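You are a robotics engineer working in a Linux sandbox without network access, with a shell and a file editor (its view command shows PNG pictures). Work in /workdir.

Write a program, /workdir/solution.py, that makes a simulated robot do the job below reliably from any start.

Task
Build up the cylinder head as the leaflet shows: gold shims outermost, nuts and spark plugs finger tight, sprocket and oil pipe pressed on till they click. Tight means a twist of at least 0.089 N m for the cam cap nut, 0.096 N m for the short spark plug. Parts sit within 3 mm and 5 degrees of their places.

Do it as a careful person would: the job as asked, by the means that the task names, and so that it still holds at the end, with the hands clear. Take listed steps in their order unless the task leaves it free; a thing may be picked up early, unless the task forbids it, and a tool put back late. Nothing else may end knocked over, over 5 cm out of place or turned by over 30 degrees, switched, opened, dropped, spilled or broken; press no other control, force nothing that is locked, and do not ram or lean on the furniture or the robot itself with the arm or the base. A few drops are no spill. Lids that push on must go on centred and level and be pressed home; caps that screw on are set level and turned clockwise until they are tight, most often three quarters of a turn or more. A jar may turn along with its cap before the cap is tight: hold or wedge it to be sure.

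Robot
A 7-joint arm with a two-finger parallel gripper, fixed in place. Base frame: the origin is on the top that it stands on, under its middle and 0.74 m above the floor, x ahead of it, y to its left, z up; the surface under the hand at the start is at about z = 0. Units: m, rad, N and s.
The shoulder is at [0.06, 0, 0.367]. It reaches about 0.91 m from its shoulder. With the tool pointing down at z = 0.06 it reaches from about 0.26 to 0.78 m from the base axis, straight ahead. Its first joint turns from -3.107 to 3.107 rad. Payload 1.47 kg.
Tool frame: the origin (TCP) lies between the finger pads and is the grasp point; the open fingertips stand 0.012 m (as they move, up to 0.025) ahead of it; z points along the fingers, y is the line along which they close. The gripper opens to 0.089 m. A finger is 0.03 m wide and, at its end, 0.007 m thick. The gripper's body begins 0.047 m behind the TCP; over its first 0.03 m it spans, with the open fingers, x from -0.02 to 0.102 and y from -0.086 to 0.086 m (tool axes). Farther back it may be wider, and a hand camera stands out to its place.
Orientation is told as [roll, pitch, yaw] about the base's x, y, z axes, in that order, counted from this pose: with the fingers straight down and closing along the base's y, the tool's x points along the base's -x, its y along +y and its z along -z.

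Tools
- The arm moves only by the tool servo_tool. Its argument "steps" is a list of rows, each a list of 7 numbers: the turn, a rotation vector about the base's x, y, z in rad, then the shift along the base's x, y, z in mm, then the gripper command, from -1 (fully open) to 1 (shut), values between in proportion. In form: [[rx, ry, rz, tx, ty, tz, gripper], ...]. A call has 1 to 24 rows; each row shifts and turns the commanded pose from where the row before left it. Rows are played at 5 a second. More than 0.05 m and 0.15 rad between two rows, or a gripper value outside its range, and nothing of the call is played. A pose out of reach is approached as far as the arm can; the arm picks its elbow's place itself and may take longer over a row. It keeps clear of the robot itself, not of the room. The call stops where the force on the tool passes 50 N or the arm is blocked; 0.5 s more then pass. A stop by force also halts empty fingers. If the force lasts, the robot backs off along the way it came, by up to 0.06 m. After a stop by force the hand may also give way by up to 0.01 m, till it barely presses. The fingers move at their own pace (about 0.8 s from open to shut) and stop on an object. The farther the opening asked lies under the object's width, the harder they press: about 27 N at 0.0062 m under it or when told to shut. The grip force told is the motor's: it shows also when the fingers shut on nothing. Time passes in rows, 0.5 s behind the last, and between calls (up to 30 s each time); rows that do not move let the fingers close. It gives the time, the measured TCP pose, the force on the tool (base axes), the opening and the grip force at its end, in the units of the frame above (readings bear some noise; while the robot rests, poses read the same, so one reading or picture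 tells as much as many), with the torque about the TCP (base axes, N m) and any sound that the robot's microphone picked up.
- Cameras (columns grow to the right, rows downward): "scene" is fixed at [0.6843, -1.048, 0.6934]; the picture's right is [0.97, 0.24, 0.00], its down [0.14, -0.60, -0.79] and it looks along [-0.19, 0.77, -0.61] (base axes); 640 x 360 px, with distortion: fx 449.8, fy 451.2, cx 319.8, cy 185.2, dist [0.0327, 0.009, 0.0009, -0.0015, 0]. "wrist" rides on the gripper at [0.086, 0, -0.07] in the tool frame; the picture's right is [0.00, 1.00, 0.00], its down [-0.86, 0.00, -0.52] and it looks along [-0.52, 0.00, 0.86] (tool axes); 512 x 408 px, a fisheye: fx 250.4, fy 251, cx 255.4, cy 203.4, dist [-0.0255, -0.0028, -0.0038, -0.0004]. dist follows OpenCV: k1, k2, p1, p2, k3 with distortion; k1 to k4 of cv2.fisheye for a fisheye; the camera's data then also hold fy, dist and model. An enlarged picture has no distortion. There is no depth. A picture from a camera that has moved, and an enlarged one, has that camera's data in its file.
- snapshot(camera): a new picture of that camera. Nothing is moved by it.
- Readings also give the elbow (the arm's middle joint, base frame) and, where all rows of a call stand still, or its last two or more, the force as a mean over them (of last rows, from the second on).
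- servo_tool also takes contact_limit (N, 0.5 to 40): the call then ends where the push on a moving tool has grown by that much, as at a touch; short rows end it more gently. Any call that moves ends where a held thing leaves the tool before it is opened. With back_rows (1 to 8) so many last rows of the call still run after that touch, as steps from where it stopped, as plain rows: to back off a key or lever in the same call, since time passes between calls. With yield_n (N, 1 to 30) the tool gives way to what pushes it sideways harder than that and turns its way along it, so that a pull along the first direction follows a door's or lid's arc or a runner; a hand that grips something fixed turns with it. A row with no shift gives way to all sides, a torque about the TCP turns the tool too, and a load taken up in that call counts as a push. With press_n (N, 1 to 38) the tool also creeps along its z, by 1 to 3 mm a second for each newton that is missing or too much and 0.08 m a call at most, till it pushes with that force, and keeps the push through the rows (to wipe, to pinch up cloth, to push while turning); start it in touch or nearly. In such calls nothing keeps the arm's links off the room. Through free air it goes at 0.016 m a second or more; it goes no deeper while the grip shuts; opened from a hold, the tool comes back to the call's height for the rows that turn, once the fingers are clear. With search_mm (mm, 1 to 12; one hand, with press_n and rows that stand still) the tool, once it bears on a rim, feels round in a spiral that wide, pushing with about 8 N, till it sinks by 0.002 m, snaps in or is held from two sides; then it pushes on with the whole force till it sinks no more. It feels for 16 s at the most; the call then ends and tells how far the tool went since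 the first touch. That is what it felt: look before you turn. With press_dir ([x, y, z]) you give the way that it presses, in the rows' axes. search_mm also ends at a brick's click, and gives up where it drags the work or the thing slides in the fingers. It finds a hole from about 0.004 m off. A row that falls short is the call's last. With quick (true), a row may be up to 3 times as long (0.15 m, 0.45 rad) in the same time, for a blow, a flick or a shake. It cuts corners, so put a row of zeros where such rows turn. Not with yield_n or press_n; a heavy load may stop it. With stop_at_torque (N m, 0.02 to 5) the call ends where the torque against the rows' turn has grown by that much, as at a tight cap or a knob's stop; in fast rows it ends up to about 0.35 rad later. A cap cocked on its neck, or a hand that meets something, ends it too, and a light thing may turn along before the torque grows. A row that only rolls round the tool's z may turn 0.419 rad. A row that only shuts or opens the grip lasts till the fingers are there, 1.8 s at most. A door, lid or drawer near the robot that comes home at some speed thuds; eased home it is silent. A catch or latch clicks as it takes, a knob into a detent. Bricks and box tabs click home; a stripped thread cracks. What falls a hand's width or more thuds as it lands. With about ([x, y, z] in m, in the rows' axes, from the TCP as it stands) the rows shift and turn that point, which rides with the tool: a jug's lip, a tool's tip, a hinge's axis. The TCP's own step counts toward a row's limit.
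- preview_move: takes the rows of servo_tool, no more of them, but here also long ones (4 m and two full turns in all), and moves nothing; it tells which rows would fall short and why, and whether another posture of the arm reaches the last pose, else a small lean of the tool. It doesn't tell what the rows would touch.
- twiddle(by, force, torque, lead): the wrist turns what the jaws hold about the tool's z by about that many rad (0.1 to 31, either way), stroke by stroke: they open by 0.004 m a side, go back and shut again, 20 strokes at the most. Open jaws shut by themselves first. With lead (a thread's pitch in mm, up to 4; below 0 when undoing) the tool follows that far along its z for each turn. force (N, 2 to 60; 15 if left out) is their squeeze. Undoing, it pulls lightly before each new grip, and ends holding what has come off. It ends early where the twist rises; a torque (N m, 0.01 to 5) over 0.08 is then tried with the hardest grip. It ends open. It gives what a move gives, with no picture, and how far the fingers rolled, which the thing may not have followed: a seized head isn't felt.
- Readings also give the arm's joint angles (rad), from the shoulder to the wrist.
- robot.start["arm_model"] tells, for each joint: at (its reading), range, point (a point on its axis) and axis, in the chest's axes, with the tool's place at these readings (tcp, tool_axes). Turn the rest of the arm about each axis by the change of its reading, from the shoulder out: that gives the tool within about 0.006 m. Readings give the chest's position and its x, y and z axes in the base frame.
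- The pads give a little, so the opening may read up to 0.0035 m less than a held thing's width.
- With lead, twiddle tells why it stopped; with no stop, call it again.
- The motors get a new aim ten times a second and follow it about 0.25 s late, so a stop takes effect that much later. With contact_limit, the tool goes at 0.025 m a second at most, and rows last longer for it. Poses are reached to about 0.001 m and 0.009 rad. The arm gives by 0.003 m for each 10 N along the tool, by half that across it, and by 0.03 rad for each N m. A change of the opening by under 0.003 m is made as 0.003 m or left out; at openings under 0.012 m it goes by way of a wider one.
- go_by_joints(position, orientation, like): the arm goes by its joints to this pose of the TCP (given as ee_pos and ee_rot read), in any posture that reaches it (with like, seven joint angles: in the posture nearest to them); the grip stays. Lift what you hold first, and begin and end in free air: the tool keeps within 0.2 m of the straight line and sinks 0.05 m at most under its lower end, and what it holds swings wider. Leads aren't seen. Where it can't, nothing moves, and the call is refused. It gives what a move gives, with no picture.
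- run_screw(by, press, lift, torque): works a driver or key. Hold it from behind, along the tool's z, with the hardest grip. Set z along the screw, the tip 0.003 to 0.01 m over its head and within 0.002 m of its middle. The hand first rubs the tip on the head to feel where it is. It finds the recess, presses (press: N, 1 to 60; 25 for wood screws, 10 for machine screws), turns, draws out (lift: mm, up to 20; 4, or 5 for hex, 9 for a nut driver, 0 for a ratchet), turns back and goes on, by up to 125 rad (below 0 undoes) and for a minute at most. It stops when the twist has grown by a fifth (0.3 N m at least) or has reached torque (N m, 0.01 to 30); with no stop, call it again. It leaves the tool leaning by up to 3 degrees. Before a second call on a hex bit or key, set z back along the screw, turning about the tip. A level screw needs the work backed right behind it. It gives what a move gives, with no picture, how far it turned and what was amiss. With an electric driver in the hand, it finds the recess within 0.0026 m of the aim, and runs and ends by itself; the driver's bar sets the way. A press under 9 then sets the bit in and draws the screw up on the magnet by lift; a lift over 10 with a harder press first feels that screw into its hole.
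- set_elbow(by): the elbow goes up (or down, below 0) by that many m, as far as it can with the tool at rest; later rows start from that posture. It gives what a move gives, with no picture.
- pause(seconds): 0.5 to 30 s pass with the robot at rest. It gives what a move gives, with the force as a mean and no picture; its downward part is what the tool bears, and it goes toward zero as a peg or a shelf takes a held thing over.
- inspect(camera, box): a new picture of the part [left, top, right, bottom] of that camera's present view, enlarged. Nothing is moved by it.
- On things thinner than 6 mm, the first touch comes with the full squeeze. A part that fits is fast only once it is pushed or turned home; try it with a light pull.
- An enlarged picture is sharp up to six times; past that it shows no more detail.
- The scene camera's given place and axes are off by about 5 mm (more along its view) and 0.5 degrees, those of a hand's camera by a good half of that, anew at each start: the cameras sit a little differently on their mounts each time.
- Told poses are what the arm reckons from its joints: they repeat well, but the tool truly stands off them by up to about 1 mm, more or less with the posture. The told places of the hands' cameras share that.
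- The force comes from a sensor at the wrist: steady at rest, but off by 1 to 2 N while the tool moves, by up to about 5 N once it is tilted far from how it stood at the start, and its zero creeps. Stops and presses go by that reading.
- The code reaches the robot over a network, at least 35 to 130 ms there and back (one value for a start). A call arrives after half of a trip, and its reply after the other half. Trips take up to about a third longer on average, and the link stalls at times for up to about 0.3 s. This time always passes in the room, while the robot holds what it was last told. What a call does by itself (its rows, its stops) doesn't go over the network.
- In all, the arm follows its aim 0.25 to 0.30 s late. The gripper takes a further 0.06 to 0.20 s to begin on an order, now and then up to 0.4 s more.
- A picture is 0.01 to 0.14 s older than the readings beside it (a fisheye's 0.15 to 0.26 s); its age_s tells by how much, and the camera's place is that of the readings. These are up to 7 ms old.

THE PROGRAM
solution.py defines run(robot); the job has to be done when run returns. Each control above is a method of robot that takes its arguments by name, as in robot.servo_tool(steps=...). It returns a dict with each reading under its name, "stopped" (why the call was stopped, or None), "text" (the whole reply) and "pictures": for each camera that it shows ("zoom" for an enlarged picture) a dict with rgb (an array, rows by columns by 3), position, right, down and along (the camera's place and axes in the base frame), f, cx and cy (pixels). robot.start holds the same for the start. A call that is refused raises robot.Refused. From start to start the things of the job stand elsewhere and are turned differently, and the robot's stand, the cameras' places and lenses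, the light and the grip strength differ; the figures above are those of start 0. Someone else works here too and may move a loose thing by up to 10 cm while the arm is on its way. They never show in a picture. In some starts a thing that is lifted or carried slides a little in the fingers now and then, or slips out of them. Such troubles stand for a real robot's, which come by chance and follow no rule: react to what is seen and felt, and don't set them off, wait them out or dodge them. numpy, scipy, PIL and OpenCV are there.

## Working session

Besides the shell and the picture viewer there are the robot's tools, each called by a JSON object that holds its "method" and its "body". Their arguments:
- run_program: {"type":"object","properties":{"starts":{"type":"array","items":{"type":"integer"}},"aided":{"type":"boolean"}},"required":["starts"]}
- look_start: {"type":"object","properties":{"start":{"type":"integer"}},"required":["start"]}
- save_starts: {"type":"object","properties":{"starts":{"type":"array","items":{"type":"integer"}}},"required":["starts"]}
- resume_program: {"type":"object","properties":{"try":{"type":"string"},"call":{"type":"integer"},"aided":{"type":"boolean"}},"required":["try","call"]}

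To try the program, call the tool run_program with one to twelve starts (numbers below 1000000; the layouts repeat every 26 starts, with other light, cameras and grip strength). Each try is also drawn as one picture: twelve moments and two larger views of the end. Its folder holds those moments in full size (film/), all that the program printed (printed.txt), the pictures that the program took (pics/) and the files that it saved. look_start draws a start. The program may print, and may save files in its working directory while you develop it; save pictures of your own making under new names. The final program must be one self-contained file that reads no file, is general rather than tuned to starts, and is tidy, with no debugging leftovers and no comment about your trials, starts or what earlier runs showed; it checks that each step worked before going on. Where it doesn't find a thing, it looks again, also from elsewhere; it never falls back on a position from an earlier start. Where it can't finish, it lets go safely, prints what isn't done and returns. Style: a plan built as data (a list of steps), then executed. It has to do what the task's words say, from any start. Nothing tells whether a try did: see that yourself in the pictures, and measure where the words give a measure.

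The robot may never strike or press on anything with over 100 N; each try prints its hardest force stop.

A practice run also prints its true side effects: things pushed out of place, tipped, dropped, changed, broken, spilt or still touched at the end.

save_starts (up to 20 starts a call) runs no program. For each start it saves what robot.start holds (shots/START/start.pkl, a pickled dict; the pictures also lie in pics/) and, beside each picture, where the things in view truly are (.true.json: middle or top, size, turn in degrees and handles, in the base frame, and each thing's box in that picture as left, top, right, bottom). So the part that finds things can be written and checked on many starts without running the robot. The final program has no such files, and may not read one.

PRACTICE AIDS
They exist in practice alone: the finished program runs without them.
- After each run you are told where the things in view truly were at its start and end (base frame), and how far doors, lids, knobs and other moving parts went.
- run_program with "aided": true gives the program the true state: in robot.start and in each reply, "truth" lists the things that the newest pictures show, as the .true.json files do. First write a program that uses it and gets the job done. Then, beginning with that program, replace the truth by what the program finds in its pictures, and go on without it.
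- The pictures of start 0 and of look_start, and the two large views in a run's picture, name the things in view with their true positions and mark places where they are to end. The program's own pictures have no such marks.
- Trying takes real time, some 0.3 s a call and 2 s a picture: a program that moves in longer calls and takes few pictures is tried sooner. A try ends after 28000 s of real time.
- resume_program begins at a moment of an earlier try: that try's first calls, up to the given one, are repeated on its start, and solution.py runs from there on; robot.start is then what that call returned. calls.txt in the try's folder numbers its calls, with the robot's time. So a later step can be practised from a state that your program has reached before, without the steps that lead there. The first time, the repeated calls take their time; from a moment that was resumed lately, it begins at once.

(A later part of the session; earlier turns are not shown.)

```bash
cd /workdir && cat build.sh && ls && wc -l src/*
```

```text
#!/bin/sh
# build.sh            -> the final program;  build.sh a.py b.py -> library + those files (development)
if [ $# -eq 0 ]; then cat src/*.py > solution.py; else cat src/*.py "$@" > solution.py; fi
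python3 -m py_compile solution.py && wc -l solution.py
__pycache__
build.sh
dev
mont.py
pics
runs
shots
solution.py
src
start0
tab.py
v
   213 src/10_geometry.py
    69 src/20_models.py
   158 src/25_kinds.py
   260 src/30_vision.py
   269 src/40_hand.py
   109 src/45_find.py
   159 src/47_parts.py
   191 src/50_bench.py
   310 src/55_scout.py
   301 src/60_grasp.py
   324 src/70_fitter.py
  2363 total
```

```bash
cd /workdir && ./build.sh && cat src/10_geometry.py src/20_models.py src/25_kinds.py
```

```text
2363 solution.py
import itertools
import re
from dataclasses import dataclass, replace
from functools import cached_property, lru_cache

import cv2
import numpy as np
from scipy.optimize import least_squares
from scipy.spatial import ConvexHull, cKDTree
from scipy.spatial.distance import cdist
from scipy.spatial.transform import Rotation

# ---------------------------------------------------------------- geometry (mm, rad; poses are 4 x 4 matrices)

PI = np.pi
EX, EY, EZ = np.eye(3)


def unit(v):
    return v / np.maximum(np.linalg.norm(v, axis=-1, keepdims=True), 1e-9)


def wrap(angle):
    return (angle + PI) % (2 * PI) - PI


def pose(position=(0, 0, 0), rotation=None):
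    T = np.eye(4)
    T[:3, 3] = position
    if rotation is not None:
        T[:3, :3] = rotation
    return T


def shift(x=0.0, y=0.0, z=0.0):
    return pose((x, y, z))


def turn(rotvec):
    angle = float(np.sqrt(np.dot(rotvec, rotvec)))
    if angle < 1e-12:
        return np.eye(4)
    x, y, z = np.asarray(rotvec) / angle
    K = np.array([[0, -z, y], [z, 0, -x], [-y, x, 0]])
    return pose(rotation=np.eye(3) + np.sin(angle) * K + (1 - np.cos(angle)) * K @ K)


def rot_x(angle):
    return turn(EX * angle)


def rot_y(angle):
    return turn(EY * angle)


def rot_z(angle):
    return turn(EZ * angle)


def inv(T):
    return np.linalg.inv(T)


def apply(T, points):
    return np.asarray(points) @ T[:3, :3].T + T[:3, 3]


def turned_about(T, point, rotvec):
    return pose(point) @ turn(rotvec) @ pose(-np.asarray(point)) @ T


def rotvec_between(A, B):
    """The turn, in the outer frame, that takes pose A to pose B."""
    return Rotation.from_matrix(B[:3, :3] @ A[:3, :3].T).as_rotvec()


def align(a, b):
    """The smallest turn that takes direction a to direction b."""
    axis = np.cross(a, b)
    return unit(axis) * np.arctan2(np.linalg.norm(axis), np.dot(a, b))


def distance(A, B):
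    return np.linalg.norm(A[:3, 3] - B[:3, 3])


def nearest_to(T, poses):
    """That of the poses which is turned least from T."""
    return poses[np.argmax((poses[:, :3, :3] * T[:3, :3]).sum((1, 2)))]


def levelled(T):
    return shift(*T[:2, 3]) @ rot_z(heading_of(T[:, 0]))


def heading_of(direction):
    return np.arctan2(direction[1], direction[0])


def box(x, y, z):
    return np.array(list(itertools.product(x, y, z)), float)


def grid(x, y, z, spacing):
    a, b = np.meshgrid(np.arange(x[0], x[1], spacing), np.arange(y[0], y[1], spacing))
    return np.stack([a, b, np.full(a.shape, float(z))], -1)


def lathe(profile, sides=24):
    """The corners of a convex body of revolution about z, from its (z, radius) pairs."""
    a = np.arange(sides) * 2 * PI / sides
    return np.array([(r * np.cos(t), r * np.sin(t), z) for z, r in profile for t in a])


def rod(z0, z1, radius, sides=24):
    return lathe([(z0, radius), (z1, radius)], sides)


def prism(outline, z0, z1):
    return np.array([(x, y, z) for x, y in outline for z in (z0, z1)], float)


def ring(centre, radius, normal=EZ, span=(0, 2 * PI)):
    """A circle drawn on a face, as a chain of points and the face's normal."""
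    a = np.linspace(*span, 25)
    side = unit(np.cross(normal, EZ)) if abs(normal[2]) < 0.9 else EX
    return np.asarray(centre) + radius * (np.outer(np.cos(a), side) + np.outer(np.sin(a), np.cross(side, normal))), normal


def frame_mark(x, y, z):
    corners = [(x[0], y[0]), (x[1], y[0]), (x[1], y[1]), (x[0], y[1]), (x[0], y[0])]
    return np.array([(a, b, z) for a, b in corners], float), EZ


class Shape:
    """A union of convex solids, with lines drawn on it and none inside the `cut`; knows which of its edges a camera sees."""

    def __init__(self, solids, marks=(), spacing=1.5, cut=None):
        self.spacing = spacing
        self.hulls = [ConvexHull(points) for points in solids]
        self.planes = [np.unique(hull.equations.round(5), axis=0) for hull in self.hulls]
        self.corners = np.vstack([hull.points[hull.vertices] for hull in self.hulls])
        self.middles = np.array([hull.points.mean(0) for hull in self.hulls])
        self.radii = np.array([np.linalg.norm(hull.points - m, axis=1).max() for hull, m in zip(self.hulls, self.middles)])
        self.centre = (self.corners.min(0) + self.corners.max(0)) / 2
        self.radius = np.linalg.norm(self.corners - self.centre, axis=1).max()
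        self.girth = 7 * self.radius
        self.balance = np.average(self.middles, 0, [hull.volume for hull in self.hulls])
        edges = [(a, b, normal, normal) for chain, normal in marks for a, b in zip(chain, chain[1:])]
        drawn = len(edges)
        for hull in self.hulls:
            for i, (simplex, others) in enumerate(zip(hull.simplices, hull.neighbors)):
                for k, j in enumerate(others):
                    if j > i and hull.equations[i, :3] @ hull.equations[j, :3] < 0.9999:
                        a, b = hull.points[np.delete(simplex, k)]
                        edges.append((a, b, hull.equations[i, :3], hull.equations[j, :3]))
        rows = []
        for index, (a, b, first, second) in enumerate(edges):
            length = np.linalg.norm(b - a)
            n = max(1, round(length / spacing))
            sharp = index < drawn or first @ second < 0.6
            rows += [np.r_[a + (b - a) * (k + 0.5) / n, (b - a) / length, first, second, sharp, length / n] for k in range(n)]
        rows = np.array(rows)
        point, first, second = rows[:, :3], rows[:, 6:9], rows[:, 9:12]
        keep = np.all([self.distance(point + 0.6 * a - 0.3 * b) > 0 for a, b in ((first, second), (second, first))], axis=0)
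        rows = rows[keep & (cut is None or cut.distance(point) > 0)]
        self.points, self.tangents, self.first, self.second = (rows[:, k:k + 3] for k in (0, 3, 6, 9))
        self.sharp, self.lengths = rows[:, 12] > 0, rows[:, 13]

    def distance(self, points):
        """A lower bound of each point's distance from the shape, below 0 inside."""
        return np.min([(points @ p[:, :3].T + p[:, 3]).max(1) for p in self.planes], axis=0)

    def hides(self, points, eye, margin=-0.25):
        hidden = np.zeros(len(points), bool)
        if not len(points):
            return hidden
        middle = points.mean(0)
        aside = np.linalg.norm(np.cross(self.middles - eye, unit(middle - eye)), axis=1)
        for k in np.flatnonzero(aside < self.radii + np.linalg.norm(points - middle, axis=1).max()):
            p = self.planes[k]
            start = points @ p[:, :3].T + p[:, 3] - margin
            rate = p[:, :3] @ eye + p[:, 3] - margin - start
            t = -start / np.where(np.abs(rate) < 1e-9, 1e-9, rate)
            hidden |= np.where(rate < 0, t, 0).max(1).clip(0) < np.where(rate < 0, 1, t).min(1).clip(None, 1)
        return hidden

    def edges_seen_from(self, eye):
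        sight = eye - self.points
        a, b = (sight * self.first).sum(1) > 0, (sight * self.second).sum(1) > 0
        index = np.flatnonzero((a != b) | (self.sharp & a))
        return index[~self.hides(self.points[index], eye)] if len(self.hulls) > 1 else index

    @cached_property
    def core(self):
        """Points spread through the inside."""
        points = np.random.default_rng(0).uniform(self.corners.min(0), self.corners.max(0), (1000, 3))
        depth = -self.distance(points)
        return points[depth > 0.15 * depth.max()][:40]

    @cached_property
    def skin(self):
        """Points spread over the surface."""
        found, spacing = [], 1.5 * self.spacing
        for hull in self.hulls:
            for a, b, c in hull.points[hull.simplices]:
                n = int(max(np.linalg.norm(b - a), np.linalg.norm(c - a), np.linalg.norm(c - b)) / spacing) + 1
                i, j = np.triu_indices(n + 1)
                found.append(a + np.outer(i / n, b - a) + np.outer(1 - j / n, c - a))
        found = np.vstack(found)
        found = found[np.unique(np.round(found / spacing * 1.2), axis=0, return_index=True)[1]]
        return np.vstack([found[self.distance(found) > -0.5], self.points[self.sharp]])


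# ---------------------------------------------------------------- the kit
# Head frame: x along the camshaft toward the chain end, y toward the leaflet, z up from the table.

BOARD_TOP, LOW_DECK, DECK, CAM_AXIS, STUD_TOP = 15.0, 60.0, 77.0, 103.0, 127.0
BORES, SADDLES, STUD_Y, PORT_X, PORT_Y, PLUG_Y = (-78, -22, 22, 78), (-50, 50), 23, 22, 35, -64
ALONG_X = rot_y(PI / 2)

STUDS = Shape([lathe([(CAM_AXIS - 1, 3.9), (STUD_TOP - 1.2, 3.9), (STUD_TOP, 2.8)], 12) + (x, s * STUD_Y, 0)
               for x in SADDLES for s in (-1, 1)])
HOLES = Shape([rod(62, DECK + 1, 14) + (x, 0, 0) for x in BORES] + [rod(47, LOW_DECK + 1, 7.1) + (x, PLUG_Y, 0) for x in SADDLES], spacing=50)
LABEL_SPANS = ((70, 98), (-72, -56)), ((-25, 25), (-74, -54))
LABELS = Shape([box(x, y, (LOW_DECK - 0.1, LOW_DECK)) for x, y in LABEL_SPANS], spacing=50)
HEAD = Shape(
    [box((-100, 100), (-37, 48), (BOARD_TOP, DECK)), box((-100, 100), (-87, -30), (BOARD_TOP, LOW_DECK))]
    + [box((x - 9, x + 9), (s * 11.15, s * 32), (DECK - 1, CAM_AXIS)) for x in SADDLES for s in (-1, 1)]
    + [box((x - 9, x + 9), (-13, 13), (DECK - 1, CAM_AXIS - 11)) for x in SADDLES]
    + [hull.points for hull in STUDS.hulls],
    [ring((x, 0, DECK), 14) for x in BORES]
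    + [ring((s * PORT_X, PORT_Y, DECK), r) for s in (-1, 1) for r in (4.22, 7.27)]
    + [ring((x, PLUG_Y, LOW_DECK), r) for x in SADDLES for r in (7.09, 12.26)]
    + [frame_mark(x, y, LOW_DECK) for x, y in LABEL_SPANS], spacing=4)

BOARD_X, BOARD_Y, TABLE_EDGE = (-340, 340), (-126, 174), -172
POSTS = (-305, -258, -211, -164)
OVERHANG = Shape([box((100, 185), (-72, 72), (0, 50))], spacing=50)     # where the sprocket keeps the hand from the board
BOARD = Shape([box(BOARD_X, BOARD_Y, (0, BOARD_TOP))], spacing=3)
MAT = Shape([box((-500, 500), (TABLE_EDGE + 5, 300), (-0.1, 0))], spacing=500)
PEGS = Shape([rod(BOARD_TOP, 22, 3.6, 8) + (x, 34, 0) for x in POSTS])
FIXTURES = Shape(
    [rod(BOARD_TOP, 23, 7.5, 12) + (x, -26, 0) for x in POSTS]
    + [box((s * 100, s * 112), (-60, 22), (BOARD_TOP, 23)) for s in (-1, 1)]
    + [box((-70, 70), y, (BOARD_TOP, 23)) for y in ((-99, -87), (48, 60))]
    + [box((x - 16, x + 16), (-100, -69), (BOARD_TOP, 31)) for x in (210, 280)]
    + [box((x - 7, x + 7), (114, 150), (BOARD_TOP, 72)) for x in SADDLES]
    + [box((x - 12, x + 12), (85.5, 109.5), (BOARD_TOP, 28.5)) for x in (228, 272)]
    + [box((214, 236), (-8, 16), (BOARD_TOP, 27)), box((220, 230), (-19, 27), (BOARD_TOP, 27))]
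    + [box((280, 300), (-22, 30), (BOARD_TOP, 31)), box((287, 293), (-28, 36), (BOARD_TOP, 31))], spacing=3)
NAME_PLATE = Shape([box((-85, 85), (-122, -104), (BOARD_TOP - 0.2, BOARD_TOP + 0.1))])

# Leaflet frame: x along its foot, y toward its back.
LEAFLET_LEAN = rot_x(np.radians(62))
LEAFLET = Shape([apply(LEAFLET_LEAN, box((-210, 210), (0, 300), (-1, 1)))], spacing=6)

TAPPET = Shape([lathe([(0, 12.1), (1.5, 13.5), (24, 13.5)])], [ring((0, 0, 24), 12.15)])
SHIM = Shape([lathe([(0, 10.4), (0.6, 11), (3.4, 11), (4, 10.4)])])
NUT = Shape([rod(0, 13, 7.5, 6)], [ring((0, 0, 13), 4.3), ring((0, 0, 0), 4.3, -EZ)], spacing=1)
CAP = Shape(
    [prism([(sx * x, sy * y) for x, y in ((32, 4), (28, 9)) for sx in (-1, 1) for sy in (-1, 1)], 0, 16),
     np.vstack([box((-15.5, 15.5), (-9, 9), (15.4,)), box((-9.1, 9.1), (-9, 9), (19,))])],
    [ring((s * STUD_Y, 0, z), 4.55, n) for s in (-1, 1) for z, n in ((16, EZ), (0, -EZ))]
    + [ring((0, s * 9, 0), 11.2, s * EY, (0, PI)) for s in (-1, 1)]
    + [(box((s * 11.2,), (-9, 9), (0,)), -EZ) for s in (-1, 1)], cut=Shape([box((-11, 11), (-10, 10), (-1, 1))]))
PLUG = Shape([lathe([(0, 5.8), (1, 6.8), (13, 6.8)]), rod(12, 21, 10), rod(20, 31, 12, 6),
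              lathe([(30, 6.1), (48, 6.1), (63.3, 5)]), rod(62.5, 72.5, 2.8, 12)])
SPACER = Shape([lathe([(-5, 13.3), (-4.3, 14), (4.3, 14), (5, 13.3)])], [ring((0, 0, s * 5), 7.6, s * EZ) for s in (-1, 1)])
SPROCKET = Shape([lathe([(-7, 12.3), (-6.3, 13), (6.3, 13), (7, 12.3)]), rod(-2.2, 2.2, 27.3)],
                 [ring((0, 0, s * z), r, s * EZ) for s in (-1, 1) for z, r in ((7, 8.1), (6.2, 13.1))], cut=Shape([rod(-3, 3, 30)]))
PIPE = Shape(
    [rod(0, 38, 3.5, 12) + (s * PORT_X, 0, 0) for s in (-1, 1)]
    + [lathe([(8, 6.4), (13.5, 6.4), (14.5, 5.4)], 16) + (s * PORT_X, 0, 0) for s in (-1, 1)]
    + [apply(shift(z=47) @ ALONG_X, points)
       for points in (rod(-14, 14, 3.5, 12), lathe([(-9, 5.4), (-8.2, 6.2), (8.2, 6.2), (9, 5.4)]))])
CAMSHAFT = Shape(
    [rod(-96, 101, 8.6), rod(100, 104, 12.8), lathe([(103, 6.9), (130, 6.9), (134, 4.5)])]
    + [rod(x - 9, x + 9, 10.9) for x in SADDLES] + [rod(s * 37, s * 40, 13.8) for s in (-1, 1)]
    + [np.vstack([rod(x - 6, x + 6, 12.4), rod(x - 6, x + 6, 5.2) + (-8.8, s * 8.8, 0)]) for x, s in zip(BORES, (1, -1, 1, -1))],
    spacing=2.5)



@dataclass(eq=False)
class Kind:
    name: str
    shape: Shape
    count: int
    pinches: tuple          # where the pads may bear: (point between them, closing direction, width, dislike)
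    spins: int = 1          # in how many rolls about its z it is gripped alike
    rests: tuple = ()       # how it may lie: (attitude with the long side along x, headings to try)
    props: tuple = ()       # the same, for when it is propped on something
    perches: tuple = ()     # the same, for how it may stand, though too shakily to be put so
    tint: tuple = None      # weights of log red, green and blue that come to over 1 on it
    flip: np.ndarray = None  # turns it end for end, where both ends are alike
    twin: np.ndarray = None  # turns it end for end, where the ends only look alike
    hollow: bool = False    # open at the top end only, which tells it from its twin
    lobed: bool = False     # round, but for lobes that tell its roll
    bites: tuple = (4, 7)   # how far the fingertips pass the point between the pads
    snug: bool = False      # the pads only just fit between two shoulders, and try a little aside if they catch on one
    sway: float = 0.0       # how far it may roll on a round pinch as the pads close
    homes: tuple = ()       # the poses, in the head frame, at which the kit's holders keep it

    @cached_property
    def symmetries(self):
        ends = [np.eye(4)] + [self.flip] * (self.flip is not None)
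        return np.array([end @ roll for end in ends for roll in rolls(self.spins)])

    @cached_property
    def ups(self):
        """The directions in the part that point up when it lies at rest."""
        found = [attitude[2, :3] @ S[:3, :3] for attitude, _ in self.rests for S in self.symmetries] + [-EZ] * (self.twin is not None)
        return np.unique(np.round(found, 3) + 0.0, axis=0)


def headings(span, step):
    return np.radians(np.arange(0, span, step))


def rolls(count):
    return np.array([rot_z(a) for a in headings(360, 360 / count)])


def end_for_end(length):
    return shift(z=length) @ rot_x(PI)


def propped(rests, slopes):
    return tuple((rot_y(slope) @ attitude, angles) for attitude, angles in rests for slope in slopes)


ROUND = 24
UPRIGHT, INVERTED, ON_SIDE, ON_FLAT = np.eye(4), rot_x(PI), rot_x(PI / 2), ALONG_X @ rot_z(PI / 6)
GOLD, BLUE = (0.7, 0.7, -1.4), (-2, 0, 2)
PLUG_RESTS, CAMSHAFT_RESTS = ((ON_FLAT, headings(360, 10)),), ((ALONG_X, headings(360, 4)),)
CAP_RESTS = (UPRIGHT, headings(180, 10)), (INVERTED, headings(180, 10)), (ON_SIDE, headings(360, 10))
KINDS = {kind.name: kind for kind in (
    Kind("plug", PLUG, 2, [((0, 0, 42), EY, 12, 0), ((0, 0, 49), EY, 12, 0), ((0, 0, 58), EY, 10.6, 0.4), ((0, 0, 7), EY, 13.6, 1),
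                           ((0, 0, 16), EY, 22, 1), ((0, 0, 25), EY, 23, 1), ((0, 0, 36), EZ, 74, 1.2)], ROUND,
         PLUG_RESTS, propped(PLUG_RESTS, (-0.3, -0.15, 0.15, 0.3)), ((UPRIGHT, headings(60, 20)),)),
    Kind("tappet", TAPPET, 4, [((0, 0, 20), EY, 27, 0), ((0, 0, 10), EY, 27, 0.1), ((0, 0, 12), EZ, 24, 0.5)], ROUND,
         ((UPRIGHT, [0]), (ON_FLAT, headings(180, 15))), twin=end_for_end(24), hollow=True),
    Kind("nut", NUT, 4, [((0, 0, z), *across) for z in (10, 3) for across in ((EY, 13, 0), (EX, 15, 0.6))] + [((0, 0, 6.5), EZ, 13, 0.8)], 6,
         ((UPRIGHT, headings(60, 20)), (ON_FLAT, headings(180, 20))), tint=GOLD, twin=end_for_end(13)),
    Kind("cap", CAP, 2, [((0, 0, 10), EX, 64, 0), ((0, 0, 11), EY, 18, 0.2)]
         + [((22, 0, 9), s * axis, width, 0.6) for s in (-1, 1) for axis, width in ((EY, 18), (EZ, 16))], 2,
         CAP_RESTS, propped(CAP_RESTS, (-0.33, 0.33))),
    *(Kind(name, SHIM, 2, [((0, 0, 2), EY, 22, 0)], ROUND, ((UPRIGHT, [0]),), ((rot_y(0.45), headings(360, 20)),), tint=tint,
           flip=end_for_end(4), bites=(2.6, 1.4), homes=tuple(shift(x, -26.4, 23) for x in POSTS))
      for name, tint in (("gold shim", GOLD), ("blue shim", BLUE))),
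    Kind("camshaft", CAMSHAFT, 1, [((0, 0, 0), roll[:3, 1], 17.4, 0) for roll in rolls(ROUND)], 1,
         CAMSHAFT_RESTS, propped(CAMSHAFT_RESTS, (-0.3, -0.15, 0.15, 0.3)), lobed=True, snug=True, homes=(shift(0, 131.6, 75) @ ALONG_X,)),
    Kind("spacer", SPACER, 1, [((0, 0, 0), EY, 28, 0), ((0, 0, 2), EY, 28, 0.5)], ROUND, ((UPRIGHT, [0]), (ALONG_X, headings(180, 15))),
         flip=INVERTED, homes=(shift(225.2, 3.6, 35) @ ALONG_X,)),
    Kind("sprocket", SPROCKET, 1, [((0, 0, 0), EY, 55, 0)], ROUND, ((UPRIGHT, [0]),),
         flip=INVERTED, homes=(shift(290.2, 3.6, 48) @ ALONG_X,)),
    Kind("oil pipe", PIPE, 1, [((0, 0, 47), EY, 12.6, 0), ((0, 0, 30), EX, 51, 1)], 2, ((ON_SIDE, headings(360, 10)),),
         sway=0.06, homes=(shift(250, 97.5, 20.6),)))}
SHIMS = KINDS["gold shim"], KINDS["blue shim"]


@dataclass(eq=False)
class Step:
    """One part and its place on the head."""
    kind: Kind
    seat: np.ndarray        # the part's pose when home, in the head frame
    engage: float           # how far short of the seat it can first touch
    push: float             # the force at which a push toward the seat ends, N
    play: float = 2.2       # how far short of the seat it may be let go
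    thread: float = 0.0     # the last mm of the way that are screwed
    clicks: tuple = ()      # the forces with which it is pressed, one after another, till it clicks
    pressed_free: bool = False  # pressed with shut fingertips, as it would slide in the grip
    feels: bool = False     # held firmly enough to feel round for its hole
    overhangs: bool = False  # loose parts are moved out from under it first
    way_out: tuple = (0, 0, 1)
    part: "Part" = None     # the part that is on the seat or on its way in
    fast: bool = False      # screwed tight or clicked

    def __str__(self):
        return f"{self.kind.name} at ({self.seat[0, 3]:.0f}, {self.seat[1, 3]:.0f})"

    @property
    def stands(self):
        """Whether the part stays in its hole when it is let go before it is fast."""
        return self.engage - self.thread > 4

    @property
    def guided(self):
        """Whether a hole or a pin leads the part to its seat."""
        return self.engage > 3

    @property
    def standoff(self):
        return self.engage + 14

    def out(self, head):
        return head[:3, :3] @ self.way_out

    def axes(self, head):
        """Two directions across the way in, and the way out."""
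        return head[:3, :3] @ turn(align(EZ, self.way_out))[:3, :3]

    def pose_at(self, head, gap):
        return pose(self.out(head) * gap) @ head @ self.seat

    def correction(self, T, goal):
        """The move that takes the part from pose T to the goal; a round or threaded part keeps its roll."""
        is_round = self.thread or self.kind.lobed or self.kind.spins == ROUND
        spin = align(T[:3, 2], goal[:3, 2]) if is_round else rotvec_between(T, goal)
        return pose(goal[:3, 3] - T[:3, 3]) @ turned_about(np.eye(4), T[:3, 3], spin)

    def gap_of(self, head, T):
        """How far a part at that pose is short of the seat, and how far beside the way in."""
        offset = apply(T, self.kind.shape.centre) - apply(head @ self.seat, self.kind.shape.centre)
        return offset @ self.out(head), np.linalg.norm(np.cross(offset, self.out(head)))

    def has_reached(self, head, T, gap):
        short, aside = self.gap_of(head, T)
        return short < gap and aside < 2.5

    def is_entered(self, head, T):
        """Whether a part at that pose stands square in the way in."""
        goal = nearest_to(T, self.pose_at(head, 0) @ self.kind.symmetries)
        return self.has_reached(head, T, self.engage + 2) and np.trace(self.correction(T, goal)) > 3.98


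def build_plan():
    """The leaflet's steps, in its order."""
    return [
        *(Step(KINDS["tappet"], shift(x, 0, 63), engage=14, push=7, play=2.5, feels=True) for x in BORES),
        *(Step(KINDS["gold shim" if abs(x) == max(BORES) else "blue shim"], shift(x, 0, 86), engage=1.5, push=3, play=4) for x in BORES),
        Step(KINDS["camshaft"], shift(z=CAM_AXIS) @ ALONG_X, engage=11, push=10, overhangs=True),
        *(Step(KINDS["cap"], shift(x, 0, CAM_AXIS) @ rot_z(PI / 2), engage=24, push=8) for x in SADDLES),
        *(Step(KINDS["nut"], shift(x, s * STUD_Y, 119), engage=8, push=3, thread=7) for x in SADDLES for s in (-1, 1)),
        Step(KINDS["spacer"], shift(108.5, 0, CAM_AXIS) @ ALONG_X, engage=30, push=5, feels=True, way_out=(1, 0, 0)),
        Step(KINDS["sprocket"], shift(121.5, 0, CAM_AXIS) @ ALONG_X, engage=19, push=8, play=3.5, clicks=(12, 20, 26), feels=True,
             way_out=(1, 0, 0)),
        Step(KINDS["oil pipe"], shift(0, PORT_Y, 69.5), engage=7.5, push=4, play=3.5, clicks=(24, 35), pressed_free=True),
        *(Step(KINDS["plug"], shift(x, PLUG_Y, 48.7), engage=11.3, push=4, play=4.2, thread=5) for x in SADDLES)]
```

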